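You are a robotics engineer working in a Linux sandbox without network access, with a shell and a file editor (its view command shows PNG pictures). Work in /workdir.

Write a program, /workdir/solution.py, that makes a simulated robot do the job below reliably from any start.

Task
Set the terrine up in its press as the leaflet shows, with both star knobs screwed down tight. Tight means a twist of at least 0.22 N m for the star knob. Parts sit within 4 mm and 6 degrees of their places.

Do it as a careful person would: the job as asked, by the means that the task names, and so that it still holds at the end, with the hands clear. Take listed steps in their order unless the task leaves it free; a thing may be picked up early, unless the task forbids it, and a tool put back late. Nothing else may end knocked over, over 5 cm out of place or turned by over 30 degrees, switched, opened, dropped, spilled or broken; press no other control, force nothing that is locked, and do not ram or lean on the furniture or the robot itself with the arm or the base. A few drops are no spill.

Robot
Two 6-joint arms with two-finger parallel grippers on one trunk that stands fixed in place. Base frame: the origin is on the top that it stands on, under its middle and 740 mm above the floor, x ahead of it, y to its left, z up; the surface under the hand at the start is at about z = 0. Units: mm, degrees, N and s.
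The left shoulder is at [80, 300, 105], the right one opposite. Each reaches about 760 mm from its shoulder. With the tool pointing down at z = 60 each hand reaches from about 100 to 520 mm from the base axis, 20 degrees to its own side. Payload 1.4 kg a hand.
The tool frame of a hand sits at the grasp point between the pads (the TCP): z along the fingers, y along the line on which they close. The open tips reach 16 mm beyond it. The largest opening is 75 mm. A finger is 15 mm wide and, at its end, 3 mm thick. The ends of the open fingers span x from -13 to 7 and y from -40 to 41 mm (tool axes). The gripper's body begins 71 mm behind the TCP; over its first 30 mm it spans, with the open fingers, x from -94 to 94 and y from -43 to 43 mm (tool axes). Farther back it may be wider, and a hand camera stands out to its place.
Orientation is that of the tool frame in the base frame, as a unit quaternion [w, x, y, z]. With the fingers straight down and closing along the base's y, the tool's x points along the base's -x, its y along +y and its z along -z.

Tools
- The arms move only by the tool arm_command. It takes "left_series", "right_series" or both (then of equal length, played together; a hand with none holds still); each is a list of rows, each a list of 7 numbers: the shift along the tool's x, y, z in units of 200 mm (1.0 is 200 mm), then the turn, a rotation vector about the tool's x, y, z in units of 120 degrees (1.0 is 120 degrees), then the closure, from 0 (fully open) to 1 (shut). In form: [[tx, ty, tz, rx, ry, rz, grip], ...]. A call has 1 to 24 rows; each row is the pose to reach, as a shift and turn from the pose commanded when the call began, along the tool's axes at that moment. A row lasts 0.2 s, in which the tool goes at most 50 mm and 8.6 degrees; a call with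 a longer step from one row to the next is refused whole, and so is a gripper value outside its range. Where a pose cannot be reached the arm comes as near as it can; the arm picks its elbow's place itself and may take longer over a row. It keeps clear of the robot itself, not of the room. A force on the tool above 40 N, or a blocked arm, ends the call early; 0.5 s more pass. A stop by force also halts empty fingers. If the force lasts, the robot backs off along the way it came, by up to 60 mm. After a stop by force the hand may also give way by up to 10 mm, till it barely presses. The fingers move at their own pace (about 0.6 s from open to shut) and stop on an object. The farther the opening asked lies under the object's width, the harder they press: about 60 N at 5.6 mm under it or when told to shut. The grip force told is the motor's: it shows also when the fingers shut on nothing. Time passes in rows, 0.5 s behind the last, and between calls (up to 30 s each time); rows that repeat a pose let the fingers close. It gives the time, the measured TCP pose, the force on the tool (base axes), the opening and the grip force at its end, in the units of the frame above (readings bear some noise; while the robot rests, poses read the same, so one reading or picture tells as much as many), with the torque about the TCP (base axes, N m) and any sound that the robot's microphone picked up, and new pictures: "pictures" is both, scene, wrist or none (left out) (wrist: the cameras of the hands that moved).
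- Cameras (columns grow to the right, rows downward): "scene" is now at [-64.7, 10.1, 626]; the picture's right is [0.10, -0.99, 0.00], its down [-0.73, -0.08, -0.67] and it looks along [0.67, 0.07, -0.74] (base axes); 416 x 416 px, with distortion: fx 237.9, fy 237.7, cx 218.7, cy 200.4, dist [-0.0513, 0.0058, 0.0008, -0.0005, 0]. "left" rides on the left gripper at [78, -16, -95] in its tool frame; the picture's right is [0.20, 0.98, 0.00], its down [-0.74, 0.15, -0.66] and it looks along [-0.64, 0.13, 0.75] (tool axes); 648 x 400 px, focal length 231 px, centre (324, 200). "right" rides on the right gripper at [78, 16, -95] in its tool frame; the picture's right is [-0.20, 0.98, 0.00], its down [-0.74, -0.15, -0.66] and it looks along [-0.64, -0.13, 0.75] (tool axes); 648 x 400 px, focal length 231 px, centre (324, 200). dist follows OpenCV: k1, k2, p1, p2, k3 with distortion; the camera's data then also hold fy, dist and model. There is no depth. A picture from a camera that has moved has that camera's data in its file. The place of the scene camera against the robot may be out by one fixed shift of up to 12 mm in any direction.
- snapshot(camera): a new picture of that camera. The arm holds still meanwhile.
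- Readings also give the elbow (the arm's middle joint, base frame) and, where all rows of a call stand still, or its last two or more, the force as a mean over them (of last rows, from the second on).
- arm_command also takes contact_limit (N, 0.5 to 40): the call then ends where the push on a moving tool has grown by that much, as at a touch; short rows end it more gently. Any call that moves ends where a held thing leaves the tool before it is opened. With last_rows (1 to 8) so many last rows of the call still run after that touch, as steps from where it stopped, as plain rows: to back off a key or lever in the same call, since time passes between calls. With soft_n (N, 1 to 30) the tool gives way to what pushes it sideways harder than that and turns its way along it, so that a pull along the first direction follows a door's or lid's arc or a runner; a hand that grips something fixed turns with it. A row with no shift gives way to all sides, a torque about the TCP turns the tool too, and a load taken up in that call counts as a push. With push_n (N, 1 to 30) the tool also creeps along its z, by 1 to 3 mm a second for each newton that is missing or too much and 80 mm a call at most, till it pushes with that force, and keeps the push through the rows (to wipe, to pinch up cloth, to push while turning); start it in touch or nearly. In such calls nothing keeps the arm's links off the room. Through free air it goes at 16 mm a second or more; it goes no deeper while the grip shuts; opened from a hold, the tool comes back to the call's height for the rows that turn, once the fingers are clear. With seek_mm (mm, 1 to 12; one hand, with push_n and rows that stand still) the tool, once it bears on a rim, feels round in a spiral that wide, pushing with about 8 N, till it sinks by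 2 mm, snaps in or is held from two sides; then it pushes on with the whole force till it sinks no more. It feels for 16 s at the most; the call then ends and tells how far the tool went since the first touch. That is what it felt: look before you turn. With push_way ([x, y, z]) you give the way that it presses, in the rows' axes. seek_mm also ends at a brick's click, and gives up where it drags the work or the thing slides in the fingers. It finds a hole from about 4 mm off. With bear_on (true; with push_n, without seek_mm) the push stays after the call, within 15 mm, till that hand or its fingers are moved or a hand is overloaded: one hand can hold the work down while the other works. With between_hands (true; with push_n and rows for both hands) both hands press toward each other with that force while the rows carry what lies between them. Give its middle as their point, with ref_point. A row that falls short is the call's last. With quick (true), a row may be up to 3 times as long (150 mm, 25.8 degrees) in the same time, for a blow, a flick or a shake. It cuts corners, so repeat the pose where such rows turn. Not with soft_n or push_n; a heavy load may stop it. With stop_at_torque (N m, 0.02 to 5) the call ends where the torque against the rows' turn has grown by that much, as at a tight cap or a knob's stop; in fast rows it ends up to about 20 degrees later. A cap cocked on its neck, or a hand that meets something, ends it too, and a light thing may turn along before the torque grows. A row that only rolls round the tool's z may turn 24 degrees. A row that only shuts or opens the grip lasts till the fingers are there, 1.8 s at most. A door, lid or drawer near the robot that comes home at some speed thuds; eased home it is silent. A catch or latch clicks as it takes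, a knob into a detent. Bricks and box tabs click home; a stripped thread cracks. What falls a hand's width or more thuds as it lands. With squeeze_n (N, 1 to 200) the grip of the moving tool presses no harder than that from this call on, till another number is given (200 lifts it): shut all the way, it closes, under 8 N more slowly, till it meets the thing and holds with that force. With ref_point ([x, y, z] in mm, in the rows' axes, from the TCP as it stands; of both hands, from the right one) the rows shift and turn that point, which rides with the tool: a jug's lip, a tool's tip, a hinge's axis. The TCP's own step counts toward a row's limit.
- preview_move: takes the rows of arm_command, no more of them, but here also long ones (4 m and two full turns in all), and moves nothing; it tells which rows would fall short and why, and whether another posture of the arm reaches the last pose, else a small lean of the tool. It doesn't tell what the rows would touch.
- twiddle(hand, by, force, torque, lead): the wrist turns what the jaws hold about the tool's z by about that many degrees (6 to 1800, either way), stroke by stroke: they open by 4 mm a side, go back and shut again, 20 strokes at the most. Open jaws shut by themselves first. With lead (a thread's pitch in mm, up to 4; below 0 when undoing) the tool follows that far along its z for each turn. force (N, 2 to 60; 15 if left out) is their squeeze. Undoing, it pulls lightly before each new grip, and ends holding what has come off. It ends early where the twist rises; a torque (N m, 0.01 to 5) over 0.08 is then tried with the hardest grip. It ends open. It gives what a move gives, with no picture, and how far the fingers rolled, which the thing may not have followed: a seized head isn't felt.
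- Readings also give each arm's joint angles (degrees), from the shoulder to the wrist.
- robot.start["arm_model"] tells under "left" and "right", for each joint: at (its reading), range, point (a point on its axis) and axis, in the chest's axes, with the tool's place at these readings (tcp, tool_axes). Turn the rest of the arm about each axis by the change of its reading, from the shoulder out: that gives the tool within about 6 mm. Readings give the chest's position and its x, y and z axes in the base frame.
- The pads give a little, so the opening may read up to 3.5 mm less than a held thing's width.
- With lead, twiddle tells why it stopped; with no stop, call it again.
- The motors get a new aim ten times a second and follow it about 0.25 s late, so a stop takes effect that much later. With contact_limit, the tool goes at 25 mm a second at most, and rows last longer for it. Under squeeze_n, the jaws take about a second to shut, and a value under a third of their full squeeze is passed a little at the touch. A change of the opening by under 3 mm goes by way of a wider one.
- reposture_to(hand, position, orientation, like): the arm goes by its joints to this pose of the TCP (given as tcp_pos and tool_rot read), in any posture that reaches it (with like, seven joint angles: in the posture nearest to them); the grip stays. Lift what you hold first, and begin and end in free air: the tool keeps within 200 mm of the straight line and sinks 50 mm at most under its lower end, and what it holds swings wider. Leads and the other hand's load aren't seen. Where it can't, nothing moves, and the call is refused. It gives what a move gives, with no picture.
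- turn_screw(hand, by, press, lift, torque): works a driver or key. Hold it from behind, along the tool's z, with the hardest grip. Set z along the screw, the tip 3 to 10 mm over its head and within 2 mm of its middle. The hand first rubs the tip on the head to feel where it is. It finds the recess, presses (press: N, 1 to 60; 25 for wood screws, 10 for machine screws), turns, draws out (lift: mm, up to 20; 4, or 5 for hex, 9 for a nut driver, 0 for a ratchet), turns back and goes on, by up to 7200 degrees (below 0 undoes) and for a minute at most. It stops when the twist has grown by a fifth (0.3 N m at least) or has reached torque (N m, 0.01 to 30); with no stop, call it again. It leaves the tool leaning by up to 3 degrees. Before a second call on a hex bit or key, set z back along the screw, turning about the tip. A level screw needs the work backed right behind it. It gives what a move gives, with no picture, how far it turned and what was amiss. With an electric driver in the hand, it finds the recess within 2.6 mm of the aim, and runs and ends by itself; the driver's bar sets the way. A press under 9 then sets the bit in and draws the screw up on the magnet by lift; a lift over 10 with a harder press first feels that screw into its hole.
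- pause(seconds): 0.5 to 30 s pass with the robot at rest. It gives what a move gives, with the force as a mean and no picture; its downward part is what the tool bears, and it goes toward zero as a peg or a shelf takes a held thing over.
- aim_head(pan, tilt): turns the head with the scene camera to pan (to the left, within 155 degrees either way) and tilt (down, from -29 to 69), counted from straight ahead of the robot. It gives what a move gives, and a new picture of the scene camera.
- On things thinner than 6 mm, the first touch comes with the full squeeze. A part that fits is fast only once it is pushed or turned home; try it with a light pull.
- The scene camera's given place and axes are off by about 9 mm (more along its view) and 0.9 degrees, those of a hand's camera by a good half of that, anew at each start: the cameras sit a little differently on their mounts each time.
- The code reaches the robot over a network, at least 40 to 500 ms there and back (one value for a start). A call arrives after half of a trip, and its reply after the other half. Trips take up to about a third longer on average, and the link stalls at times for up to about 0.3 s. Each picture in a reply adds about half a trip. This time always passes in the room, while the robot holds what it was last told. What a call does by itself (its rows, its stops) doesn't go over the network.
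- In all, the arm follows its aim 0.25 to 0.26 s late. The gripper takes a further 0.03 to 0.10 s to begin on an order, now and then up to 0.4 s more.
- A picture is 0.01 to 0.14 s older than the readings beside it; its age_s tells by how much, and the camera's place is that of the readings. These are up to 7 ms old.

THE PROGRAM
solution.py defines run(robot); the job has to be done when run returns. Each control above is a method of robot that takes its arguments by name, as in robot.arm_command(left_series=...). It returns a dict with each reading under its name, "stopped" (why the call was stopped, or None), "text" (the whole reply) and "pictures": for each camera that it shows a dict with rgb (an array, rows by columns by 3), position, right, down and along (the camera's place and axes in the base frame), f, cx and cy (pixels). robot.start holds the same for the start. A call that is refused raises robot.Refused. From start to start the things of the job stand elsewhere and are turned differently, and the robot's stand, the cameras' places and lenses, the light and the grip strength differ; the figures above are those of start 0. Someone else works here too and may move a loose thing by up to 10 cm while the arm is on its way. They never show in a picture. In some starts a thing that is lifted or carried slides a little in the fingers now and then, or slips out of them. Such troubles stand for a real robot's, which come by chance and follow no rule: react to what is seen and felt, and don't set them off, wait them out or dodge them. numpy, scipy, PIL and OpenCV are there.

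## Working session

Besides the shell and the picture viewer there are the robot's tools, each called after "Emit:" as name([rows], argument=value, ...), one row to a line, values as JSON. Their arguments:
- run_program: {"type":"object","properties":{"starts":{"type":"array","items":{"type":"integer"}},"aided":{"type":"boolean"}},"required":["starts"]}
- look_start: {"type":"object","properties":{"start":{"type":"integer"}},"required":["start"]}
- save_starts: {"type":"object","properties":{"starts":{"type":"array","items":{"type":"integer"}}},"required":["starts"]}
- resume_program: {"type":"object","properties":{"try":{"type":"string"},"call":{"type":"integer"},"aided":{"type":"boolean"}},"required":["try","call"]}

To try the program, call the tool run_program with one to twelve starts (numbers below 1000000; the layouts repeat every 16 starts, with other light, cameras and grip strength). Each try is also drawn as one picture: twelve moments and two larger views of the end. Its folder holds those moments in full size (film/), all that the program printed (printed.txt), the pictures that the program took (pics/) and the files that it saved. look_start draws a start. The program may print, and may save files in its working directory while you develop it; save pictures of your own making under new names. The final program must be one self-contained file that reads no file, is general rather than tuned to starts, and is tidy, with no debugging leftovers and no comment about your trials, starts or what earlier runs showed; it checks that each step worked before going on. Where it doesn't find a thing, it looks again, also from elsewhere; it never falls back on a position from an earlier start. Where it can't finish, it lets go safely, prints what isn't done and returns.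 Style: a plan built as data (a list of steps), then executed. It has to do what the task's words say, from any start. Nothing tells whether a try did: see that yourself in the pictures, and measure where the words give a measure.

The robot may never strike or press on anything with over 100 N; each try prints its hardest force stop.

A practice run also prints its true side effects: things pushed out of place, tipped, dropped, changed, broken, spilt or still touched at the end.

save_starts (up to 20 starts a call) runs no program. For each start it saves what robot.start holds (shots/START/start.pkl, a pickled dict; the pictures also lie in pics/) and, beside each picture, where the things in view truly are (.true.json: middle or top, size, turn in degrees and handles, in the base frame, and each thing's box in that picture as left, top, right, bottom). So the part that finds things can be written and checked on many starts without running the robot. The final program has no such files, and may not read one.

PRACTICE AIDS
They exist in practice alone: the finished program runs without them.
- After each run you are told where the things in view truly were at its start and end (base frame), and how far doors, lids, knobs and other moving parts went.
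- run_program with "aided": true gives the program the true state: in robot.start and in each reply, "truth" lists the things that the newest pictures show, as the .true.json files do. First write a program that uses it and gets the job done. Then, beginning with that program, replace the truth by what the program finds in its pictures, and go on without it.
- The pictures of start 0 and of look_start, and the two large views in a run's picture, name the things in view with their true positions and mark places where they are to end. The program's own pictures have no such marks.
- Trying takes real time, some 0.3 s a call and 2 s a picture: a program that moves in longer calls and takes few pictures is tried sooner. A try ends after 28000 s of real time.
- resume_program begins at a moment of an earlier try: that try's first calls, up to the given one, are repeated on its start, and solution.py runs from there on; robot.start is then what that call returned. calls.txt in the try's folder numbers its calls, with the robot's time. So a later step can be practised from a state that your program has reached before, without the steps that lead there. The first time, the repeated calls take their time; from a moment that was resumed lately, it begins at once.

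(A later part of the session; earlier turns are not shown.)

```bash
cd /workdir; cat src/e_arm.py src/f_room.py
```

```text
# ---------------------------------------------------------------- the robot

WIDEST = 75.0
# An arm's errors: the joints' zero points, their passing wobble, the camera's mount and the arm's foot.
ZEROS, WOBBLE, MOUNT, FOOT = slice(0, 6), slice(6, 12), slice(12, 18), slice(18, 24)
WOBBLE_SIZE = np.array([0.15, 0.13, 0.16, 0.22, 0.16, 0.16])
ARM_ERROR_SIZE = np.r_[1, 1, 1.2, 2.4, 2.2, 2.2, WOBBLE_SIZE, 4, 4, 4, 0.4, 0.4, 0.4, 3, 3, 2, 0.3, 0.3, 0.01]
HEAD_ERROR_SIZE = np.array([6, 6, 9, 0.7, 0.7, 0.7])


class Head:
    """The scene camera."""

    def __init__(self, robot, belief):
        self.robot, self.errors = robot, np.zeros(6)
        self.slot = belief.enlist(self, HEAD_ERROR_SIZE)
        self.wood = wood_colour(robot.start["pictures"]["scene"]["rgb"])

    def correct(self, change):
        self.errors += change

    def camera(self, picture, change=NO_CHANGE):
        return picture.pose @ twist(self.errors + change[..., self.slot])

    def snap(self, pan, tilt):
        return Picture(self.robot.aim_head(pan=pan, tilt=tilt)["pictures"]["scene"], self.wood)


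class Arm:
    """One arm: where it truly is, and moves that make up for its joints' friction and sag."""

    def __init__(self, robot, belief, name):
        self.robot, self.belief, self.name, self.side = robot, belief, name, SIDES[name]
        self.errors = np.r_[np.zeros(21), 0.4 * self.side, -0.6, 0]
        self.slot = belief.enlist(self, ARM_ERROR_SIZE)
        self.wood = wood_colour(robot.start["pictures"][name]["rgb"])
        self.load, self.push, self.opening, self.q = None, None, WIDEST, None
        self.read(robot.start)
        self.aim, self.bend, self.opened = self.q, np.zeros(6), WIDEST
        self.fingers = Thing(belief, "fingers")

    @property
    def parked(self):
        return abs(self.q - PARKED).max() < 5

    def correct(self, change):
        self.errors += change

    def foot(self, errors):
        return shoulder(self.side) @ twist(errors[..., FOOT]) @ inv(shoulder(self.side))

    def links(self, q, change=NO_CHANGE):
        errors = self.errors + change[..., self.slot]
        foot = self.foot(errors)
        return [foot @ link for link in links(self.side, q + errors[..., ZEROS] + errors[..., WOBBLE])]

    def tool(self, q):
        """The true pose of the tool when the joints read q."""
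        return self.links(q)[2]

    def place(self, change=NO_CHANGE):
        return self.links(self.q, change)[2]

    def solve(self, tool):
        """What the joints read when the tool truly has this pose."""
        return backward(self.side, inv(self.foot(self.errors)) @ tool) - self.errors[ZEROS] - self.errors[WOBBLE]

    def posture(self, tool):
        """Like solve, but the tool leans outward, about its load, where the wrist's limit asks for that."""
        q = self.solve(tool)
        for _ in range(3):
            excess = np.clip(q[..., 3] - HIGHEST[3] + 1, 0, 20)
            pivot = frame(np.eye(3), (tool @ self.load.pose if self.load else tool)[..., :3, 3])
            pivot = pivot @ turn(Z, -self.side * q[..., 0])
            tool = pivot @ turn(Y, -excess / 1.35) @ inv(pivot) @ tool
            q = self.solve(tool)
        return q

    def lens(self, change=NO_CHANGE):
        return lens(self.side) @ twist((self.errors + change[..., self.slot])[..., MOUNT])

    def camera(self, picture, change=NO_CHANGE):
        return self.place(change) @ self.lens(change)

    def balls(self, q, opening, load=None):
        """The centres and radii of balls round the arm, hand and load."""
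        forearm, wrist, tool = self.links(q)
        groups = [(tool, hand_balls(self.side, opening)), (wrist, WRIST_BALLS), (forearm, FOREARM_BALLS)]
        if load:
            groups.append((tool @ load.pose, load.shape.balls() - (0, 0, 0, FINE)))
        return (np.concatenate([put(pose, balls[:, :3]) for pose, balls in groups], -2),
                np.concatenate([balls[:, 3] for _, balls in groups]))

    def sag(self, q):
        """How far each joint is bent by the load's weight or, with the load set down, by the push."""
        burden = -self.push if self.push is not None else self.load.part.weight if self.load else 0
        middle = self.load.pose @ shift(z=self.load.shape.height / 2) if self.load else np.eye(4)
        heights = (forward(self.side, q + np.vstack([np.eye(6), np.zeros(6)]) * 0.01) @ middle)[:, 2, 3]
        return burden * (heights[:6] - heights[6]) / np.radians(10) / STIFFNESS

    def read(self, reply):
        joints = np.array(reply[self.name + "_joint angles"])[[0, 1, 3, 4, 5, 6]]
        told = Rotation.from_quat(np.roll(reply[self.name + "_tool_rot"], -1))
        rotation = Rotation.concatenate([told, Rotation.from_matrix(forward(self.side, joints)[:3, :3])]).mean()
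        q = backward(self.side, frame(rotation.as_matrix(), reply[self.name + "_tcp_pos"]))
        if self.q is not None:
            way = abs(q - self.q).max()
            keep = np.exp(-way / 25 - min(way, 0.5) / 4)
            self.errors[WOBBLE] *= keep
            self.belief.fade(self.slot[WOBBLE], keep, WOBBLE_SIZE)
        self.q, self.width, self.reply = q, reply[self.name + "_gripper_width"], reply

    def command(self, aims, **options):
        """Plays the joint angles as rows; a new opening of the fingers comes first."""
        if self.opening != self.opened:
            aims, self.opened = [self.aim, *aims], self.opening
        for first in range(0, len(aims), 24):
            some = np.array(aims[first:first + 24])
            rows = untwist(inv(forward(self.side, self.aim)) @ forward(self.side, some)) / np.repeat([200, 120], 3)
            rows = np.c_[rows.round(7), np.full(len(rows), 1 - self.opening / WIDEST)].tolist()
            try:
                reply = self.robot.arm_command(**{self.name + "_series": rows}, **options)
            except self.robot.Refused as refusal:
                raise Trouble(f"the {self.name} arm refused a move: {refusal}") from None
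            self.read(reply)
            self.aim = some[-1]
            if reply["stopped"] or "out of reach" in reply["text"]:
                self.aim, self.bend = self.q, np.zeros(6)
                if "left the tool" in reply["text"]:
                    self.drop()
                raise Trouble(f"the {self.name} arm stopped: {reply['stopped'] or 'out of reach'}")

    def follow(self, path, pace, steady=False, **options):
        """Goes through joint angles, at most pace mm a row, with each joint's aim ahead by its deadband.

        With steady, what the joints lag beyond their deadband now is made up for as well.
        """
        gap = self.aim - self.q - self.bend
        lead = np.clip(gap, -deadband(self.q), deadband(self.q))
        bias, q, aims = (gap - lead) * steady, self.q, [self.aim]
        for goal in path:
            lead, self.bend = np.clip(lead + 5 * (goal - q), -deadband(goal), deadband(goal)), self.sag(goal)
            aim = np.clip(goal + lead + bias + self.bend, LOWEST - (1, 1, 5, 1, 1, 1), HIGHEST + 1)
            poses = forward(self.side, np.linspace(aims[-1], aim, 9))
            steps = 8 * untwist(inv(poses[:-1]) @ poses[1:])
            count = max(norm(steps[:, :3], axis=1).max() / pace, abs(aim - aims[-1]).max() / 12,
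                        norm(steps[:, 3:], axis=1).max() / min(8, 2 + pace / 4))
            aims += list(np.linspace(aims[-1], aim, int(count) + 2)[1:])
            q = goal
        easing = [aims[-1] + (aims[-2] - aims[-1]) * rest for rest in (0.45, 0.15, 0.03, 0)]
        self.command(aims[1:-1] + easing, **options)

    def trace(self, tools, pace, steady=False, **options):
        """Goes through true poses."""
        path = self.posture(tools)
        if leeway(path).min() < -3:
            raise Trouble(f"the {self.name} arm cannot reach that far")
        self.follow(path, pace, steady, **options)

    def glide(self, goal, pace=10, steady=False):
        """Goes straight to a true pose."""
        way = untwist(inv(self.place()) @ goal)
        count = 1 + int(max(norm(way[:3]) / pace, norm(way[3:]) / 5))
        self.trace(self.place() @ twist(np.outer(np.arange(1, count + 1) / count, way)), pace * 2, steady)

    def settle(self, goal, within, tries):
        """Goes to a true pose in free air and closes in on it."""
        goal = self.tool(self.posture(goal))
        for attempt in range(tries):
            miss = self.place()[:3, 3] - goal[:3, 3]
            if norm(miss * (1, 1, 0.35)) < within and norm(untwist(inv(goal) @ self.place())[3:]) < 0.7 * within:
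                return
            self.glide(goal, steady=attempt > 0)

    def grip(self, opening, squeeze=200):
        self.opening = opening
        self.command([self.aim] * 2, squeeze_n=squeeze)

    def drop(self):
        """Notes that the load is gone."""
        if self.load:
            self.load.pose = self.load.carrier = None
        self.load = None

    def relax(self):
        """Stops pushing or pulling on whatever the hand touches."""
        self.push, self.bend = None, np.zeros(6)
        self.command(np.linspace(self.aim, self.q, 4)[1:])

    def snap(self):
        picture = Picture(self.robot.snapshot(camera=self.name)["pictures"][self.name], self.wood)
        self.q, back = backward(self.side, picture.pose @ inv(lens(self.side))), inv(self.lens())
        for finger in ENDS:
            tip = np.array([(7, 0, 16), (7, 3, 16), (-2, 0, 15), (-8, 0, 12), (-18, 0, 0), (7, 7.5, -12), (-30, 7, -14)])
            root = np.array([(7, 0, -12), (7, 7.5, -12), (-30, 0, -14), (7, 0, -70), (7, 26, -54), (7, 26, -70),
                             (-62, 0, -50), (-94, 0, -62), (-94, 26, -70)])
            for corners in (tip, root):
                picture.cover(put(back, (corners + (0, self.width / 2, 0)) * (1, finger, 1)), 3)
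        picture.cover(put(back, np.array([(x, y, z) for x in (-94, 8) for y in (-48, 48) for z in (-64, -95)])), 3)
        return picture

    def see_fingers(self):
        """Learns how the camera sits on the hand from a picture of the empty fingers."""
        picture, self.fingers.shape = self.snap(), Fingers(self.side, self.width)
        picture.covered[:] = 0
        self.belief.assume(self.fingers, np.eye(4), (0.2, 0.1, 0.2, 0.1, 0.1, 0.1), self)
        self.belief.observe(self, picture, self.fingers)


# ---------------------------------------------------------------- keeping clear

FREE = 45.0  # a clearance that is as good as any
CELL, GRID_ORIGIN, GRID_SIZE = 10.0, np.array([-100, -900, 0.0]), (95, 181, 42)
POLE = Shape([prism(48, 48, 48, 0, 25), prism(30, 30, 30, 0, 560)], [(circle(1), 0, DARK, FAR)])
ARM_FOOT = Shape([prism(38, 100, 10, 0, 6), prism(50, 50, 50, 0, 150)], [(circle(1), 0, DARK, FAR)])
ARM_POST = Shape([prism(75, 75, 75, 0, 460)], [(circle(1), 0, DARK, FAR)])


class Room:
    """The obstacles, and ways between them."""

    def __init__(self, things):
        self.things, self.clutter = things, np.full(GRID_SIZE, 200.0)

    def clearance(self, arm, points, radii, skip=(), table=True):
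        """The least gap between a set of balls and the room, for each set."""
        flat = points.reshape(-1, 3)
        cells = np.clip(((flat - GRID_ORIGIN) / CELL).round().astype(int), 0, np.array(GRID_SIZE) - 1)
        gaps = np.minimum(flat[:, 2] if table else np.inf, self.clutter[tuple(cells.T)])
        solids = [(thing.shape, thing.place()) for thing in self.things
                  if thing.known and not thing.held and thing not in skip]
        solids += [(POLE, np.eye(4)), (ARM_FOOT, shift(60, 300 * arm.side)), (ARM_POST, shift(50, -310 * arm.side))]
        for shape, pose in solids:
            local = put(inv(pose), flat)
            near = (abs(local - (0, 0, shape.height / 2)) < np.r_[shape.half, shape.height / 2] + 80).all(1)
            gaps[near] = np.minimum(gaps[near], shape.distance(local[near]))
        return np.minimum((gaps.reshape(points.shape[:-1]) - radii).min(-1), FREE)

    def gaps(self, arm, q, opening, load=None, skip=()):
        return self.clearance(arm, *arm.balls(q, opening, load), skip)

    def rate(self, arm, tools, opening, skip, give, slack=0):
        """The cost of each row of tool poses: infinite out of reach or in collision, high close to either.

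        give tells for each pose of a row by how much it may ask for more than the wrist's limit.
        """
        q = arm.solve(tools)
        room = leeway(q - np.outer(give, np.eye(6)[3])).min(-1) + slack
        cost, able = np.full(room.shape, np.inf), room > 2.5
        if able.any():
            gap = self.gaps(arm, q[able], opening, skip=skip).min(-1) + slack
            cost[able] = np.where(gap > 3, 60 / np.maximum(gap, 3) + 40 / room[able], np.inf)
        return cost + 0.5 * np.maximum(q[..., 3].max(-1) - HIGHEST[3], 0)

    def leg_costs(self, arm, starts, goals, floor):
        """The cost of going straight, by the joints, from each start to its goal."""
        starts, goals = np.broadcast_arrays(starts, goals)
        sweep = (abs(goals - starts) * (8, 8, 6, 4, 3, 2.5)).max(-1)
        q = np.linspace(starts, goals, 3 + int(sweep.max() / 18))
        points, radii = arm.balls(q, max(arm.width, arm.opening), arm.load)
        gaps = self.clearance(arm, points, radii)
        pain = 1 + 25 * (1 - gaps / FREE) ** 3
        if arm.load:
            pain += (tilt_of(arm.tool(q) @ arm.load.pose) / arm.load.part.lean) ** 2
        steps = norm(np.diff(points, axis=0), axis=-1).max(-1)
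        cost = ((pain[1:] + pain[:-1]) / 2 * steps).sum(0)
        return np.where((gaps.min(0) < floor) | (leeway(q[1:-1]).min(0) < -2), np.inf, cost)

    def way_points(self, arm, q, spread, floor):
        """Postures above or inward of q that can be reached straight from it, with the cost of that."""
        count = 30
        raised = shift(*(RANDOM.normal(size=(2, count)) * 25 * spread), RANDOM.uniform(15, 130, count)) @ arm.tool(q)
        bends = RANDOM.uniform((-8, -35, -20, -22, -8, -15), (8, 3, 20, 8, 8, 15), (count, 6)) * spread
        bends[:, 3] -= bends[:, 1] + bends[:, 2]
        posts = np.vstack([arm.solve(raised), q + bends, np.r_[q[0], READY[1:5], q[5]]])
        posts = np.vstack([q, posts[leeway(posts) > 1]])
        costs = self.leg_costs(arm, q, posts, floor)
        merit = costs + 25 * (FREE - self.gaps(arm, posts, max(arm.width, arm.opening), arm.load))
        merit -= 2 * np.minimum(arm.tool(posts)[:, 2, 3], 230) * RANDOM.uniform(0, 3, len(posts))
        best = np.r_[0, 1 + np.argsort(merit[1:])[:6]]
        return posts[best], costs[best]

    def travel(self, arm, goal):
        """Takes the arm to the joint angles of the goal, slowly where it is close to something."""
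        opening, corners = max(arm.width, arm.opening), None
        floor = min(6, self.gaps(arm, np.array([arm.q, goal]), opening, arm.load).min() - 1.5)
        for spread in (1, 1, 1.5, 1.5, 2, 2, 2.5, 2.5):
            (outs, out_costs), (ins, in_costs) = (self.way_points(arm, q, spread, floor) for q in (arm.q, goal))
            costs = out_costs[:, None] + self.leg_costs(arm, outs[:, None], ins, floor) + in_costs
            if np.isfinite(costs.min()):
                i, j = np.unravel_index(costs.argmin(), costs.shape)
                corners = [arm.q, outs[i], ins[j], goal]
                break
        if corners is None:
            raise Trouble(f"no free way for the {arm.name} arm")
        fine = np.vstack([np.linspace(a, b, 2 + int(abs(b - a).max() * 3)) for a, b in zip(corners, corners[1:])])
        points, radii = arm.balls(fine, opening, arm.load)
        gaps = ndimage.minimum_filter1d(self.clearance(arm, points, radii), 15)
        pace = np.clip(gaps * 0.9, 8, 30 if arm.load else 40)
        rows = np.r_[0, np.cumsum(norm(np.diff(points, axis=0), axis=-1).max(-1) / pace[1:])]
        marks = np.searchsorted(rows, np.linspace(0, rows[-1], 2 + int(rows[-1]))[1:-1])
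        arm.follow(np.vstack([fine[marks], goal]), 44)
```

```bash
cd /workdir; cat src/g_planner.py src/z_dev.py
```

```text
# ---------------------------------------------------------------- choosing how to take a part

# A grip: the point (x, y) between the pads, the height of the finger tips, the direction of the tool,
# the width of what is gripped, the opening to come with, and how much less it is liked than the best one.
Grip = namedtuple("Grip", "x y height yaw width opening cost")
# A part: its weight in N, how far it may lean when carried, how many turns leave it the same, its grips,
# how far the tool may be tilted, and how far the fingers may be rolled against its sides when they take it.
Part = namedtuple("Part", "weight lean turns grips tilt rolls")
PARTS = {
    "tray": Part(1.0, 15, 2, [Grip(x, s * 41.25, 5.5, 0, 2.5, 28, abs(x) / 4) for s in ENDS for x in (0, -20, 20)],
                 48, (0, -5, 5)),
    "mould": Part(4.6, 10, 2, [Grip(x, 0, 28, 0, 56, 75, abs(x) / 2) for x in (0, -12, 12, -24, 24)],
                  48, (0, -6, 6, -12, 12, -18, 18, -24, 24, -30, 30)),
    "plate": Part(0.8, 20, 2, [Grip(x, 0, 14, 0, 14, 44, abs(x) / 3) for x in (0, -7, 7)]
                  + [Grip(0, 0, 20, 90, 36, 52, 4)], 48, (0, -6, 6, -12, 12)),
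    "block": Part(0.2, 30, 24, [Grip(0, 0, 14, 0, 25, 56, 0)], 48, (0,)),
    "bar": Part(2.4, 12, 2, [Grip(0, 0, 1, 0, 28, 46, 0)], 36, (0, -4, 4, -8, 8, -12, 12)),
    "knob": Part(0.2, 30, 5, [Grip(2, 0, 7, yaw, 40, 68, 0) for yaw in (90, 270)], 42, (0,)),
}
STROKE, FIRST_STROKE = 72, 90  # how far a knob is turned at a time
Grasps = namedtuple("Grasps", "grips reaches holds costs")
Choice = namedtuple("Choice", "cost arm grip reach hold")
NO_CHOICE = Choice(np.inf, None, None, None, None)


def turns(count):
    return turn(Z, np.arange(count) * 360 / count)


def backed(tool, far):
    """The tool drawn back along its fingers and up."""
    return shift(z=0.45 * far) @ tool @ shift(z=-0.65 * far)


def grasps(kind):
    """For each way to take a part: its grip, the tool's pose on it before and after lifting, and a cost."""
    part, found = PARTS[kind], []
    for grip, roll, tilt in product(part.grips, part.rolls, range(-part.tilt, part.tilt + 1, 6)):
        hold = turn(Z, grip.yaw) @ turn(Y, -tilt) @ DOWN
        pad = put(hold, np.array([(-3.0, 0, 4)]))[0]
        hold[:3, 3] = grip.x - pad[0], grip.y - pad[1], grip.height - put(hold, FINGER_TIP)[:, 2].min()
        pivot = shift(grip.x, grip.y, grip.height + 4) @ turn(Z, grip.yaw)
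        reach = pivot @ turn(X, roll) @ inv(pivot) @ hold
        reach[2, 3] += max(0, 1 + grip.opening / 2 * abs(np.sin(np.radians(roll))) - grip.height)
        balls = hand_balls(1, grip.opening)
        if (SHAPES[kind].distance(put(reach, balls[:, :3])) - balls[:, 3]).min() > FINE:
            flat_view = max(0, 1 - (hold @ lens(1))[2, 3] / 90)
            found.append((grip, reach, hold, grip.cost + (tilt / 17) ** 2 + 1.8 * abs(roll) + 25 * flat_view))
    grips, *rest = zip(*found)
    return Grasps(grips, *map(np.array, rest))


class Planner:
    """Picks arms, grasps and places to stand."""

    def __init__(self, room, arms):
        self.room, self.arms, self.whim = room, arms, 0.0
        self.grasps = {kind: grasps(kind) for kind in PARTS}

    def viewpoints(self, arm, centre, count):
        """Postures, far apart, from which the hand's camera sees a point above the fingers."""
        draw = RANDOM.uniform((-180, -55, -30, -0.4, -0.55, 220), (180, 20, 30, 0.4, -0.3, 360), (4000, 6)).T
        tools = turn(Z, draw[0]) @ turn(Y, draw[1]) @ turn(X, draw[2]) @ DOWN
        rays = np.c_[draw[3], draw[4], np.ones(4000)]
        rays *= (draw[5] / norm(rays, axis=1))[:, None]
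        tools[:, :3, 3] = centre - put(tools @ arm.lens(), rays[:, None])[:, 0]
        q = arm.solve(tools)
        q = q[(leeway(q) > 6) & (tools[:, 2, 3] > 110) & (abs(q[:, 0]) < 100) & (q[:, 1] > -35)][:300]
        q = q[self.room.gaps(arm, q, WIDEST) >= 40] if len(q) else q
        if not len(q):
            return []
        chosen = [q[norm(q - arm.q, axis=1).argmin()]]
        while len(chosen) < count:
            apart = np.min([norm((q - other) * (1, 1.5, 1.5, 1.5, 1.5, 0.4), axis=1) for other in chosen], 0)
            chosen.append(q[np.argsort(apart)[int(0.9 * len(q))]])
        return chosen

    def best_ways(self, arm, thing, ways, stages, openings, slack=0):
        """For each grasp: its least cost and the turn of the part that gives it.

        Each stage of the move holds tool poses, by grasp and turn, and their give.
        """
        poses, give = zip(*stages)
        tools, openings = np.stack(poses, 2), np.array(openings)
        cost = np.empty(tools.shape[:2])
        for opening in set(openings):
            some = openings == opening
            cost[some] = self.room.rate(arm, tools[some], opening, [thing], give, slack)
        cost += RANDOM.uniform(0, self.whim, cost.shape)
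        return cost.min(1), ways[cost.argmin(1)]

    def taking(self, arm, thing, grips, reaches):
        ways = turns(thing.part.turns)
        tools = thing.place() @ ways @ reaches[:, None]
        stages = [(tools, 0), (shift(z=25) @ tools, 7), (backed(tools, 65), 18)]
        return self.best_ways(arm, thing, ways, stages, [grip.opening for grip in grips])

    def giving(self, arm, thing, pose, entry, grips, holds, slack=0):
        screwed = thing.kind == "knob" and entry > 0
        ways = turns(40 if screwed else thing.part.turns)
        tools = [pose @ turn(Z, -angle) @ ways @ holds[:, None] for angle in range(0, 1 + screwed * FIRST_STROKE, 45)]
        stages = [(tool, 0) for tool in tools] + [(backed(tools[-1], 40), 18)]
        stages.append((shift(z=entry + 14) @ tools[0], 12 if thing.kind == "bar" else 5))
        return self.best_ways(arm, thing, ways, stages, [min(grip.width + 14, WIDEST) for grip in grips], slack)

    def choose(self, thing, goal, entry):
        """The best way to carry a thing to a goal in one go."""
        (grips, reaches, holds, costs), best = self.grasps[thing.kind], NO_CHOICE
        for arm in self.arms:
            taking, ways = self.taking(arm, thing, grips, reaches)
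            able = np.flatnonzero(np.isfinite(taking))
            if len(able):
                total = (costs + taking)[able] + 3 * arm.parked
                total += self.giving(arm, thing, goal, entry, [grips[i] for i in able], holds[able])[0]
                i = able[total.argmin()]
                if total.min() < best.cost:
                    best = Choice(total.min(), arm, grips[i], ways[i] @ reaches[i], ways[i] @ holds[i])
        return best

    def turning(self, knob):
        """The best way to work a knob that is on its stud."""
        (grips, reaches, _, costs), ways, best = self.grasps[knob.kind], turns(knob.part.turns), NO_CHOICE
        tools = [knob.place() @ turn(Z, -share * STROKE) @ ways @ reaches[:, None] for share in (0, 0.5, 1)]
        stages = [(tool, 0) for tool in tools] + [(backed(tools[0], 40), 18)]
        for arm in self.arms:
            cost, way = self.best_ways(arm, knob, ways, stages, [56] * len(grips))
            cost += costs + 8 * arm.parked
            i = cost.argmin()
            if cost[i] < best.cost:
                best = Choice(cost[i], arm, grips[i], way[i] @ reaches[i], None)
        return best

    def free_spots(self, thing):
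        """Poses on the table at which a thing would stand clear of everything else."""
        yaws = np.arange(0, 180, 15) if thing.part.turns == 2 else np.zeros(1)
        x, y, yaw = np.meshgrid(np.arange(150, 500, 30), np.arange(-480, 500, 30), yaws)
        spots = shift(x.ravel(), y.ravel()) @ turn(Z, yaw.ravel())
        balls = thing.shape.balls()
        points = put(spots, balls[:, :3])
        gaps = np.min([self.room.clearance(arm, points, balls[:, 3], [thing], table=False) for arm in self.arms], 0)
        return RANDOM.permutation(spots[gaps > 18])[:500]

    def spot_costs(self, arm, thing, spots, grips, holds, costs):
        """For each spot: the least cost of having the thing there in one of the best of these grasps."""
        total = np.full(len(spots), np.inf)
        for i in np.argsort(costs)[:10]:
            if np.isfinite(costs[i]):
                tools = spots[:, None] @ turns(min(thing.part.turns, 8)) @ holds[i]
                stages = np.stack([tools, backed(tools, 65)], 2)
                cost = self.room.rate(arm, stages, grips[i].opening, [thing], (0, 18))
                total = np.minimum(total, costs[i] + cost.min(1))
        return total + norm(spots[:, :2, 3] - thing.place()[:2, 3], axis=1) / 200

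    def relay(self, thing, goal, entry):
        """A spot on the table to which one grasp takes a thing, and from which another takes it to its goal."""
        (grips, reaches, holds, costs), spots = self.grasps[thing.kind], self.free_spots(thing)
        there = onward = np.full(len(spots), np.inf)
        for arm in self.arms:
            taking = costs + self.taking(arm, thing, grips, reaches)[0]
            giving = costs + self.giving(arm, thing, goal, entry, grips, holds)[0]
            there = np.minimum(there, self.spot_costs(arm, thing, spots, grips, holds, taking))
            onward = np.minimum(onward, self.spot_costs(arm, thing, spots, grips, holds, giving))
        return min(zip(there + onward, spots), key=lambda pair: pair[0], default=(np.inf, None))

    def resting_place(self, arm, grip):
        """A spot on the table for what an arm holds."""
        spots = self.free_spots(arm.load)
        costs = self.spot_costs(arm, arm.load, spots, [grip], [inv(arm.load.pose)], [0])
        if not np.isfinite(costs).any():
            raise Trouble(f"there is no room to put the {arm.load.kind} down")
        return spots[costs.argmin()]


import pickle, time, copy, traceback, sys
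np.set_printoptions(precision=1, suppress=True, linewidth=250)
LOG, CALLS, NOW = [], [0], {}
NAMES = {'terrine press': 'press', 'drip tray': 'tray', 'terrine mould': 'mould', 'pressing plate': 'plate', 'bridge bar': 'bar', 'pusher block': 'block', 'star knob': 'knob'}
OUT = open('say.txt', 'w')
_print = print
def say(*a): _print('[%d]' % CALLS[0], *[round(float(x), 2) if isinstance(x, float) else x for x in a], file=OUT, flush=True)
def print(*a): say('PRINT', *a); _print('[%d]' % CALLS[0], *[str(x)[:130] for x in a])
class Spy:
    def __init__(s, r): s.r = r; s.start = r.start; s.Refused = r.Refused; s.truth = r.start.get('truth')
    def __getattr__(s, n):
        def f(**k):
            o = getattr(s.r, n)(**k); CALLS[0] += 1
            if o.get('pictures'): s.truth = o.get('truth')
            odd = [l for l in o['text'].split('\n') if l and not l.startswith(('left_', 'right_', 'chest', 'head', 'time', 'left joints allow', 'right joints allow'))]
            if o.get('stopped') or (odd and n == 'arm_command'): say('   REPLY:', o.get('stopped'), odd)
            return o
        return f
def wrap(cls, name, after):
    old = getattr(cls, name)
    def new(s, *a, **k):
        t0 = time.process_time(); r = old(s, *a, **k); after(s, r, time.process_time() - t0, *a, **k); return r
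    setattr(cls, name, new)
_cmd = Arm.command
def cmd(s, aims, **k):
    q0, a0 = s.q, s.aim
    try: _cmd(s, aims, **k)
    finally:
        who = [f.name for f in traceback.extract_stack(limit=7)[:-1] if f.name not in ('new', 'follow', 'trace')][-3:]
        f, tq, d = s.reply[s.name + '_wrist_force'], s.reply[s.name + '_wrist_torque'], NOW.get('descent')
        LOG.append(dict(kind='move', n=CALLS[0], h=s.name, who=who, q0=q0, a0=a0, aims=np.array(aims), q=s.q, sag=s.bend, load=s.load and (s.load.kind, s.load.pose), w=s.width, f=f, tq=tq, err=s.errors.copy()))
        if d and s.load is d.thing and 'travel' not in who: say('      mv', '.'.join(who), untwist(d.offset()), 'F', f, 'w', s.width)
        elif 'tighten' in who: say('      mv', '.'.join(who), s.place()[:3, 3], 'yaw %.1f' % yaw_of(s.place() @ turn(Z, 90)), 'F', f, 'T', tq, 'w', s.width, s.reply[s.name + '_gripper_force'])
Arm.command = cmd
wrap(Descent, '__init__', lambda s, *a: NOW.update(descent=s))
wrap(Descent, 'step_aside', lambda s, *a: say('   ASIDE', untwist(s.aside)))
wrap(Job, 'misplacement', lambda s, r, t, th, step: say('   SEAT', th.kind, np.array(r), th.pose[:3, 3]))
def chosen(s, c, t, th, *a): say('CHOOSE', th.kind, c.cost, c.arm and (c.arm.name, c.grip[:4], untwist(inv(DOWN) @ c.reach)[3:]), '%.1fs' % t)
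wrap(Planner, 'choose', chosen); wrap(Planner, 'turning', chosen)
wrap(Planner, 'relay', lambda s, r, t, *a: say('RELAY', r[0], r[1] is not None and (r[1][:2, 3], round(yaw_of(r[1]))), '%.1fs' % t))
FITS = []
wrap(Sighting, 'fit', lambda s, f, t: FITS.append((s, f)))
_obs = Belief.observe
def obs(s, eye, picture, thing, others=(), *a, **k):
    t0 = time.process_time(); FITS.clear(); r = _obs(s, eye, picture, thing, others, *a, **k); S, f = FITS[0]
    tr = [t for t in (eye.robot.truth or []) if NAMES.get(t['name']) == thing.kind]; p = thing.place(); c = put(p, np.array([[0, 0, getattr(thing.shape, 'height', 0) / 2]]))[0]
    t = min(tr, key=lambda t: norm(c - t['centre']), default=None)
    say('   obs', getattr(eye, 'name', 'head'), thing.kind + '*' * thing.held, {True: 'OK', False: 'FAIL', None: 'none'}[r], f and ('s%.2f l%d' % (f.support, f.length)), f and f.offset, *['wide s%.2f' % g.support + (' %s' % g.offset if g.support > f.support + 0.1 else '') for _, g in FITS[1:] if g],
        'at', c, *(['err', c - t['centre'], 'yaw %.1f' % ((yaw_of(p) - t['yaw'] + 180 / getattr(thing.part, 'turns', 2)) % (360 / getattr(thing.part, 'turns', 2)) - 180 / getattr(thing.part, 'turns', 2)), 'tilt', t['tilt']] if t else []))
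    if thing.kind != 'fingers': LOG.append(dict(kind='obs', n=CALLS[0], h=getattr(eye, 'name', 'head'), thing=thing.kind, held=thing.held, data=picture.data, wood=eye.wood, covered=np.packbits(picture.covered), seen=S.seen, spread=S.spread, others=[(o.kind, p) for o, (_, p) in zip(others, S.others)], fit=f and tuple(f), ok=bool(r), truth=eye.robot.truth, w=getattr(eye, 'width', 0), place=p, err=eye.errors.copy(), camera=eye.camera(picture)))
    return r
Belief.observe = obs
wrap(Head, 'snap', lambda s, p, t, *a: LOG.append(dict(kind='scene', n=CALLS[0], data=p.data, wood=s.wood, truth=s.robot.truth, q=[arm.q for arm in NOW['job'].arms], aim=a)))
def true_pose(t): return shift(*t['centre'][:2], t['foot_top_z'][0]) @ turn(Z, t['yaw'])
def aided_survey(s):
    for arm in s.arms: s.park(arm)
    seen = {}
    for pan in (32, -32, 0):
        s.head.snap(pan, 52)
        for t in s.head.robot.truth: seen[t['name'], tuple(t['centre'])] = t
    seen = [t for t in seen.values() if t['name'] in NAMES]
    for th in s.things:
        if th.known:
            t = min([t for t in seen if NAMES[t['name']] == th.kind], key=lambda t: norm(th.place()[:2, 3] - t['centre'][:2]), default=None)
            if t: seen.remove(t)
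    for th in s.things:
        t = next((t for t in seen if NAMES[t['name']] == th.kind), None)
        if th.pose is None and t:
            seen.remove(t); say('FOUND', t)
            if t['tilt'] > 20: print('lying', t); raise SystemExit
            s.belief.assume(th, true_pose(t), ON_TABLE * (3, 3, 1 + 50 * (t['foot_top_z'][0] > 0), 1, 1, 2 if th.kind != 'knob' else 10))
if not hasattr(Job, 'survey'): Job.survey = aided_survey
def run(robot):
    t0 = time.time()
    try:
        NOW['job'] = job = Job(Spy(robot)); job.run()
    finally:
        print('real %.0f cpu %.0f' % (time.time() - t0, time.process_time())); pickle.dump(LOG, open('log.pkl', 'wb'))
```

```bash
cd /workdir; cat src/i_job.py
```

```text
# ---------------------------------------------------------------- the job

# A step: what is done with which part; the part beneath it and how much of that one's offset it follows;
# its place on the press; and how far above that place it begins to slide in.
Step = namedtuple("Step", "action kind base follow x height entry")
PLAN = [
    Step("place", "tray", "press", 0, 0, 11, 8),
    Step("place", "mould", "tray", 0.5, 0, 15, 16),
    Step("place", "plate", "mould", 1, 0, 60, 15),
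    Step("place", "block", "plate", 0.7, -RING_X, 70, 7.5),
    Step("place", "block", "plate", 0.7, RING_X, 70, 7.5),
    Step("place", "bar", "press", 0, 0, 110, 24),
    Step("fasten", "knob", "press", 0, -STUD_X, 130, 4),
    Step("fasten", "knob", "press", 0, STUD_X, 130, 4),
]
TRIES = 8
SLIDE = np.array([3, 0.3, 5, 1.5, 6, 1])  # how a part may slide in the fingers
PITCH, TIGHT_HEIGHT = 1.25, 122.0
TIGHT_TORQUE = 0.38  # N m beyond the free-running reading; 0.22 are asked for
LIGHT_SQUEEZE = 10  # N, so that the fingers slip on a knob before they can drag the press round


class Descent:
    """Lowers what an arm holds to a goal; goal() tells the latest idea of that pose."""

    def __init__(self, job, arm, goal, entry):
        self.arm, self.thing, self.goal, self.entry, self.aside = arm, arm.load, goal, entry, np.eye(4)
        cost, ways = job.planner.giving(arm, self.thing, goal(), entry, [job.grip], inv(self.thing.pose)[None], 3)
        if not np.isfinite(cost[0]):
            raise Trouble(f"the {self.thing.kind} cannot be set down as it is held")
        self.way = ways[0]
        self.errors = RANDOM.normal(size=(400, 3)) * (1.6, 1.6, 0.7 * (self.thing.part.turns == 2))
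        self.odds = np.ones(len(self.errors))

    def tool(self, height, motion=np.eye(4)):
        return shift(z=height) @ self.goal() @ self.aside @ motion @ self.way @ inv(self.thing.pose)

    def offset(self):
        return inv(self.goal()) @ self.thing.place() @ inv(self.way)

    def height(self):
        return self.offset()[2, 3]

    def wiggle(self, height):
        phase = np.radians(np.arange(1, 25) * 30)
        size = 4.5 * abs(np.sin(phase / 4)) ** 0.5
        sway = size * np.sin(1.5 * phase) * 30 / max(self.thing.shape.half[0], 75)
        self.arm.trace(self.tool(height, shift(size * np.cos(phase), size * np.sin(phase)) @ turn(Z, sway)), 20)

    def step_aside(self, tried):
        """Aims at where the opening likeliest is, now that it has not been found at this offset."""
        def fits(first, second):
            x, y, yaw = np.moveaxis(abs(first - second), -1, 0)
            return np.maximum(x, y + np.radians(yaw) * self.thing.shape.half[0]) < 1.4

        self.odds[fits(self.errors, np.r_[tried[:2, 3], yaw_of(tried)])] *= 0.1
        x, y, yaw = self.errors[(fits(self.errors[:, None], self.errors) @ self.odds).argmax()]
        self.aside = shift(x, y) @ turn(Z, yaw)

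    def sinks(self):
        """Tries to slide the part home, and tells whether it went."""
        arm, inside, home = self.arm, self.entry - 3.5, min(self.entry / 2, 4)
        arm.glide(self.tool(max(self.entry - 7, 0)), 3)
        self.tried = self.offset()
        if self.height() > inside:
            self.wiggle(self.entry - 5)
        if self.height() > inside + 1:
            return False
        if self.height() > 6:
            arm.glide(self.tool(2), 3)
        arm.push = 1.5
        arm.glide(self.tool(-1), 3)
        if self.height() > home:
            self.wiggle(-1)
        return self.height() < home

    def bites(self):
        """Tries to start a knob on its thread, and tells whether it then withstands a light pull."""
        arm = self.arm
        arm.glide(self.tool(2), 3)
        self.tried, arm.push = self.offset(), 2
        self.wiggle(0)
        arm.trace(self.tool(-1, turn(Z, np.linspace(0, -FIRST_STROKE, 16)[1:])), 30)
        low, arm.push = self.height(), None
        arm.glide(self.tool(low + 6, turn(Z, -FIRST_STROKE)), 3)
        return self.height() < low + 2.5


class Job:
    def __init__(self, robot):
        self.belief = Belief()
        self.head = Head(robot, self.belief)
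        self.arms = [Arm(robot, self.belief, name) for name in SIDES]
        self.things = [Thing(self.belief, kind) for kind in ["press"] + [step.kind for step in PLAN]]
        self.press, self.room = self.things[0], Room(self.things)
        self.planner = Planner(self.room, self.arms)
        self.calibrated, self.seated, self.grip = set(), {}, None

    # ---- looking

    def first(self, kind):
        return next(thing for thing in self.things if thing.kind == kind)

    def look(self, arm, *things):
        """Takes a picture and measures the things in it.  Tells of each whether it is there, or None."""
        picture, seen = arm.snap(), []
        for thing in things:
            others = [other for other in self.things if other is not thing and other.known
                      and norm(other.place()[:2, 3] - thing.place()[:2, 3]) < 330]
            drift = SLIDE if thing.held else ON_TABLE * (2 if thing.carrier else 4 if thing is self.press else 8)
            if thing.held:
                self.belief.doubt(thing, SLIDE / 8)
            seen.append(self.belief.observe(arm, picture, thing, others, drift))
        return seen

    def lose(self, thing):
        thing.pose = thing.carrier = None
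        self.seated = {step: other for step, other in self.seated.items() if other is not thing}
        raise Trouble(f"the {thing.kind} is not where it was thought to be")

    def calibrate(self, arm):
        """Learns the camera's mount from the fingers, and the joints' errors from views of the press."""
        good = 0
        for q in self.planner.viewpoints(arm, self.press.place()[:3, 3] + (0, 0, 30), 7):
            self.room.travel(arm, q)
            if good == 0:
                arm.see_fingers()
            good += self.look(arm, self.press) == [True]
            if good == 4:
                self.calibrated.add(arm)
                return
        self.lose(self.press)

    # ---- moving

    def park(self, arm):
        if not arm.parked:
            self.room.travel(arm, np.r_[arm.q[0], READY[1:]])
            arm.follow([PARKED], 44)

    def call(self, arm):
        """Makes room for an arm and brings it out; the first time, its errors are measured."""
        for other in self.arms:
            if other is not arm:
                self.park(other)
        if arm.parked:
            arm.follow([READY], 44)
        if arm not in self.calibrated:
            self.calibrate(arm)

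    def approach(self, thing, choice, far):
        """Brings the open fingers round a thing, measuring it on the way."""
        arm, before = choice.arm, thing.place()
        self.call(arm)
        arm.opening = choice.grip.opening
        self.room.travel(arm, arm.posture(backed(thing.place() @ choice.reach, far)))
        for stage, distance in enumerate((32, 8)):
            if self.look(arm, thing) != [True]:
                self.lose(thing)
            moved = untwist(inv(before) @ thing.place())
            if stage == 0 and (norm(moved[:3]) > 14 or norm(moved[3:]) > 10):
                raise Trouble(f"the {thing.kind} lies otherwise than was thought")
            arm.glide(backed(thing.place() @ choice.reach, distance))
        arm.settle(thing.place() @ choice.reach, 1.2, 3)

    def take(self, thing, choice):
        """Grips a thing and lifts it."""
        arm, self.grip = choice.arm, choice.grip
        self.approach(thing, choice, 65)
        off = untwist(inv(arm.place()) @ thing.place() @ choice.reach)
        arm.grip(0)
        if not self.holds(arm):
            arm.grip(choice.grip.opening)
            self.lose(thing)
        meant = twist(off * (1, 0, 1, 0, 1, 0)) @ inv(choice.hold)
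        self.belief.assume(thing, meant, (1.2, 0.4, 1.2, 0.8, 1.2, 0.6), arm)
        arm.load = thing
        arm.glide(shift(z=25) @ arm.place(), 6)
        self.check_load(arm)

    def check_load(self, arm, *marks):
        """Measures the load in the fingers, and the marks beneath it."""
        if not self.holds(arm):
            arm.drop()
            raise Trouble("the part has slipped out of the fingers")
        return self.look(arm, *marks, arm.load)[:-1]

    def holds(self, arm):
        return max(self.grip.width - 5, 1) < arm.width < self.grip.width + 4

    def release(self, arm, carrier):
        """Lets go of the load where it stands and draws back."""
        thing = arm.load
        arm.relax()
        self.belief.hand_over(thing, carrier, (0.8, 0.8, 1.5, 1, 1, 1))
        arm.load = None
        arm.grip(min(arm.width + 15, WIDEST))
        arm.glide(backed(arm.place(), 40), 8)

    def set_down(self, arm, spot):
        """Puts the load on the table."""
        thing, descent = arm.load, Descent(self, arm, lambda: spot, 0)
        self.room.travel(arm, arm.posture(descent.tool(16)))
        self.check_load(arm)
        arm.glide(descent.tool(4), 4)
        arm.push = 1
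        arm.glide(descent.tool(-1.5), 3)
        self.release(arm, None)
        self.belief.assume(thing, upright(thing.pose, 0), ON_TABLE * 2)
        self.look(arm, thing)

    def seat(self, step):
        """Where a step's part is to go: its place on the press, or toward where the part beneath has got to."""
        base = self.first(step.base).pose
        x, y, yaw = step.follow * np.r_[base[:2, 3], (yaw_of(base) + 90) % 180 - 90]
        return self.press.place() @ shift(x, y, step.height) @ turn(Z, yaw) @ shift(step.x)

    def fetch(self, step):
        """Takes a part for a step; if no one grasp will do, it is first moved to where one does."""
        goal = self.seat(step)
        for hop in range(3):
            loose = [thing for thing in self.things
                     if thing.kind == step.kind and thing.known and thing not in self.seated.values()]
            if not loose:
                raise Trouble(f"no {step.kind} is to be seen")
            choice, thing = min(((self.planner.choose(thing, goal, step.entry), thing) for thing in loose),
                                key=lambda pair: pair[0].cost + 30 * (pair[1].carrier is None))
            cost, spot = self.planner.relay(thing, goal, step.entry) if choice.cost > 45 else (np.inf, None)
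            if cost < choice.cost - 10 * hop:
                choice = self.planner.choose(thing, spot, 0)
            else:
                spot = None
            if choice.arm:
                self.take(thing, choice)
                if spot is None:
                    return choice.arm
                self.set_down(choice.arm, spot)
        raise Trouble(f"the {step.kind} cannot be brought to its place")

    def insert(self, arm, step, test):
        """Carries the load to its place and tries it there, each time a little aside, till it passes the test."""
        marks = dict.fromkeys([self.press, self.first(step.base)])
        descent = Descent(self, arm, lambda: self.seat(step), step.entry)
        self.room.travel(arm, arm.posture(descent.tool(step.entry + 14)))
        seen = self.check_load(arm, *marks)
        for attempt in range(8):
            arm.settle(descent.tool(step.entry + 7), 1.5, 2)
            seen += self.check_load(arm, *marks)
            if True not in seen and False in seen:
                self.lose(self.press)
            arm.settle(descent.tool(step.entry + 4), 0.7, 5)
            if test(descent):
                return
            arm.push = None
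            arm.glide(shift(z=step.entry + 7 - descent.height()) @ arm.place(), 4)
            descent.step_aside(descent.tried)
        raise Trouble(f"the {step.kind} does not go in")

    def misplacement(self, thing, step):
        """How far a part on the press is beside and above its place, and how far it is turned from it."""
        offset = shift(-step.x, 0, -step.height) @ thing.pose
        yaw = (yaw_of(offset) + 90) % 180 - 90 if thing.part.turns == 2 else 0
        return norm(offset[:2, 3]), offset[2, 3], np.hypot(yaw, tilt_of(offset))

    # ---- the actions of the plan

    def place(self, step):
        """Sets a part in its place and checks in a picture that it sits there."""
        arm = self.fetch(step)
        thing = arm.load
        self.insert(arm, step, Descent.sinks)
        self.release(arm, self.press)
        if self.look(arm, *dict.fromkeys([self.press, self.first(step.base)]), thing)[-1] is False:
            self.lose(thing)
        beside, above, turned = self.misplacement(thing, step)
        if beside > 3.5 or above > 4 or turned > 5:
            raise Trouble(f"the {step.kind} does not sit well")
        self.belief.constrain(thing, upright(thing.pose, step.height), (9, 9, 0.4, 0.3, 0.3, 9))
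        self.seated[step] = thing

    def fasten(self, step):
        """Starts a knob on its stud, if it is not there yet, and screws it tight."""
        if step not in self.seated:
            arm = self.fetch(step)
            self.insert(arm, step, Descent.bites)
            self.seated[step] = knob = arm.load
            self.release(arm, self.press)
            self.belief.assume(knob, shift(step.x, 0, step.height) @ turn(Z, yaw_of(knob.pose)),
                               (0.4, 0.4, 1, 0.5, 0.5, 4), self.press)
            self.look(arm, self.press, knob)
        self.tighten(self.seated[step])

    def tighten(self, knob):
        """Spins a knob down in a light grip and, when it stops, turns it on in a firm one till it is tight."""
        choice = self.planner.turning(knob)
        if not choice.arm:
            raise Trouble("the knob is out of reach")
        arm, self.grip, free = choice.arm, choice.grip, []
        self.approach(knob, choice._replace(grip=choice.grip._replace(opening=56)), 40)

        def swing(start, end, opening, **options):
            arm.opening = opening
            angles = np.linspace(start, end, 2 + int(abs(end - start) / 7))[1:]
            arm.trace(knob.place() @ turn(Z, -angles) @ choice.reach, 40, **options)
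            return arm.reply[arm.name + "_wrist_torque"][Z]

        for stroke in range(50):
            arm.push = 1.5 if stroke < 4 else None
            torque = swing(0, STROKE, 0, squeeze_n=LIGHT_SQUEEZE)
            arm.push = None
            if not self.holds(arm):
                self.lose(knob)
            knob.pose[2, 3] = max(knob.pose[2, 3] - PITCH * STROKE / 360, TIGHT_HEIGHT)
            idle = np.median(free) if free else 0.1
            free.append(torque)
            if torque > idle + 0.17:
                swing(STROKE, STROKE / 2, 56)
                arm.grip(0)
                for angle in np.arange(STROKE / 2, STROKE, 1.5):
                    if swing(angle, angle + 1.5, 0) > idle + TIGHT_TORQUE:
                        arm.relax()
                        arm.grip(56)
                        arm.glide(backed(arm.place(), 40), 8)
                        return
            swing(STROKE, 0, 56)
        raise Trouble("the knob does not get tight")

    # ---- going through the plan

    def recover(self):
        """Gets the hands free and empty, and looks for whatever is lost."""
        for arm in self.arms:
            if not arm.parked:
                arm.push = None
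                if arm.load:
                    arm.glide(shift(z=25) @ arm.place(), 6)
                    self.check_load(arm)
                    self.set_down(arm, self.planner.resting_place(arm, self.grip))
                elif arm.opening < WIDEST:
                    arm.grip(min(max(arm.width + 15, arm.opening), WIDEST))
                    arm.glide(backed(arm.place(), 30), 8)
        if not all(thing.known for thing in self.things):
            self.survey()

    def attempt(self, step):
        """Carries a step out, trying again after trouble, and tells whether it is done."""
        for attempt in range(TRIES):
            self.planner.whim = 2.0 * attempt
            try:
                if attempt:
                    self.recover()
                getattr(self, step.action)(step)
                return True
            except Trouble as trouble:
                print(f"{step.action} {step.kind}: {trouble}")
        return False

    def run(self):
        for arm in self.arms:
            arm.follow([np.r_[arm.q[0], READY[1:]], PARKED], 44)
        self.survey()
        self.call(min(self.arms, key=lambda arm: abs(self.press.pose[1, 3] - 300 * arm.side)))
        for step in PLAN:
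            if not self.attempt(step):
                print("not done", step)
                break
        for arm in self.arms:
            self.park(arm)
```

```bash
cd /workdir; ls runs | tail -15; cat dev/ov.py | head -50; grep -v "   mv\|obs" runs/015_start17/say.txt | cut -c1-200 | head -70
```

```text
014_start14
014_start2
014_start9
015_start16
015_start17
015_start19
015_start20
015_start21
015_start22
015_start23
015_start24
015_start26
015_start27
015_start29
015_start31
import os;os.environ['OPENBLAS_NUM_THREADS']='1'
import pickle,sys,glob
from core import *
np.set_printoptions(precision=2, suppress=True, linewidth=200)
def load(run): return pickle.load(open(glob.glob(f'/workdir/runs/{run}*/log.pkl')[0],'rb'))
def pic(e):
    p=Picture(e['data'],e['wood']);p.covered=np.unpackbits(e['covered'])[:p.covered.size].reshape(p.covered.shape);return p
def sight(e,p=None,shape=None):
    return Sighting(p or pic(e),shape or SHAPES[e['thing']],e['seen'],e['spread'],[(SHAPES[k],q) for k,q in e['others']])
def draw(e,refit=True,size=640,over=True,gamma=0.75,pad=12):
    S=sight(e);f=S.fit() if refit else (e['fit'] and Fit(*e['fit']))
    off=f.offset if f else np.zeros(6)
    pts,px,out,ln,c=S.visible(off)
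    if len(px)<3: px=np.array([[0,0],[647,399.]]);over=False
    lo=np.maximum(px.min(0)-pad,0).astype(int);hi=np.minimum(px.max(0)+pad,S.picture.size).astype(int)
    k=min(size/(hi-lo)[0],size*0.75/(hi-lo)[1])
    im=(255*(e['data']['rgb'][lo[1]:hi[1],lo[0]:hi[0]]/255.)**gamma).astype(np.uint8)
    im=cv2.resize(im,None,fx=k,fy=k,interpolation=cv2.INTER_CUBIC)
    if over:
        m,cl=S.picture.edges_near(px,out,c,2)
        for p,w in zip(px,cl):
            q=((p+0.5-lo)*k-0.5).round().astype(int);cv2.circle(im,tuple(map(int,q)),1,(0,255,0) if w>0.4 else (255,0,255),-1)
    o=np.zeros((int(size*0.75)+1,size+1,3),np.uint8);o[:im.shape[0],:im.shape[1]]=im
    cv2.putText(o,'%d %s%s %s'%(e['n'],e['thing'],'*'*e['held'],f and '%.2f'%f.support),(3,14),0,0.5,(255,255,0),1)
    return o
def mont(ims,cols=2,name='a'):
    while len(ims)%cols: ims.append(np.zeros_like(ims[0]))
    cv2.imwrite(f'/workdir/v/{name}.png',np.vstack([np.hstack(ims[i:i+cols]) for i in range(0,len(ims),cols)])[...,::-1])
if __name__=='__main__':
    L=load(sys.argv[1]);kind=sys.argv[2];ns=list(map(int,sys.argv[3:]))
    E=[e for e in L if e['kind']=='obs' and e['thing']==kind and (not ns or e['n'] in ns)]
    n=len(E);size=640 if n<=4 else 430 if n<=9 else 320
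    mont([draw(e,size=size,over=not os.environ.get('RAW'),refit=not os.environ.get('OLD')) for e in E[:16]],2 if n<=4 else 3 if n<=9 else 4,os.environ.get('O','a'))
[6] FOUND {'name': 'terrine press', 'centre': [459.0, -220.0, 67.0], 'size': [270.0, 116.0, 134.0], 'yaw': -70.0, 'tilt': 0, 'foot_top_z': [0.0, 134.0]}
[6] FOUND {'name': 'drip tray', 'centre': [173.0, -28.0, 10.0], 'size': [190.0, 85.0, 20.0], 'yaw': -48.0, 'tilt': 0, 'foot_top_z': [0.0, 20.0]}
[6] FOUND {'name': 'terrine mould', 'centre': [559.0, 82.0, 30.0], 'size': [160.0, 56.0, 60.0], 'yaw': 171.0, 'tilt': 0, 'foot_top_z': [0.0, 60.0]}
[6] FOUND {'name': 'pressing plate', 'centre': [571.0, -526.0, 18.0], 'size': [151.0, 47.0, 36.0], 'yaw': -172.0, 'tilt': 0, 'foot_top_z': [0.0, 36.0]}
[6] FOUND {'name': 'pusher block', 'centre': [205.0, -267.0, 20.0], 'size': [25.0, 25.0, 40.0], 'yaw': -112.0, 'tilt': 0, 'foot_top_z': [0.0, 40.0]}
[6] FOUND {'name': 'pusher block', 'centre': [390.0, -556.0, 20.0], 'size': [25.0, 25.0, 40.0], 'yaw': 131.0, 'tilt': 0, 'foot_top_z': [0.0, 40.0]}
[6] FOUND {'name': 'bridge bar', 'centre': [315.0, -229.0, 6.0], 'size': [266.0, 28.0, 12.0], 'yaw': -86.0, 'tilt': 0, 'foot_top_z': [0.0, 12.0]}
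[6] FOUND {'name': 'star knob', 'centre': [368.0, -435.0, 12.0], 'size': [42.0, 40.0, 24.0], 'yaw': 162.0, 'tilt': 0, 'foot_top_z': [0.0, 24.0]}
[6] FOUND {'name': 'star knob', 'centre': [285.0, -566.0, 12.0], 'size': [42.0, 40.0, 24.0], 'yaw': -60.0, 'tilt': 0, 'foot_top_z': [0.0, 24.0]}
[16] CHOOSE tray 14.61 ('right', (0, 41.25, 5.5, 0), array([  -0.,   -0., -180.])) 0.1s
[42]    SEAT tray [0.9 0.2 0.3] [ 0.4 -0.8 11.2]
[42] CHOOSE mould 89.18 ('right', (-24, 0, 28, 0), array([ -26.5,   44.9, -167.4])) 0.0s
[42] RELAY 20.66 (array([330.,   0.]), 150) 0.8s
[42] CHOOSE mould 12.05 ('left', (0, 0, 28, 0), array([ -46.6,   -0. , -173.9])) 0.0s
[73] CHOOSE mould 12.16 ('right', (0, 0, 28, 0), array([  -0.,   -0., -180.])) 0.2s
[98]    SEAT mould [2.2 2.3 1.3] [ 1.2  1.9 17.3]
[98] CHOOSE plate 28.41 ('right', (-7, 0, 14, 0), array([ -46.6,   -0. , -173.9])) 0.0s
[122]    SEAT plate [ 2.5 -0.2  0.3] [ 0.2  2.5 59.8]
[122] CHOOSE block 12.57 ('right', (0, 0, 14, 0), array([  11. ,    8.4, -104.6])) 0.1s
[122] CHOOSE block 11.58 ('right', (0, 0, 14, 0), array([ 25.8,  -3.4, 163.1])) 0.0s
[141]    SEAT block [2.  0.2 0.4] [-48.1   2.   70.2]
[141] CHOOSE block 12.84 ('right', (0, 0, 14, 0), array([  11. ,    8.4, -104.6])) 0.1s
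[161]    ASIDE [-1.3 -0.3  0.   0.   0.   0. ]
[169]    ASIDE [-0.3 -2.2  0.   0.   0.   0. ]
[180]    ASIDE [-0.3 -2.2  0.   0.   0.   0. ]
[192]    ASIDE [-0.3 -2.2  0.   0.   0.   0. ]
[204]    ASIDE [-0.3 -2.2  0.   0.   0.   0. ]
[216]    ASIDE [-0.3 -2.2  0.   0.   0.   0. ]
[228]    ASIDE [-0.3 -2.2  0.   0.   0.   0. ]
[240]    ASIDE [-0.3 -2.2  0.   0.   0.   0. ]
[240] PRINT place block: the block does not go in
[242] PRINT place block: there is no room to put the block down
[244] PRINT place block: there is no room to put the block down
[246] PRINT place block: there is no room to put the block down
[248] PRINT place block: there is no room to put the block down
[250] PRINT place block: there is no room to put the block down
[252] PRINT place block: there is no room to put the block down
[254] PRINT place block: there is no room to put the block down
[254] PRINT not done Step(action='place', kind='block', base='plate', follow=0.7, x=48.0, height=70, entry=7.5)
[257] PRINT real 826 cpu 17
```

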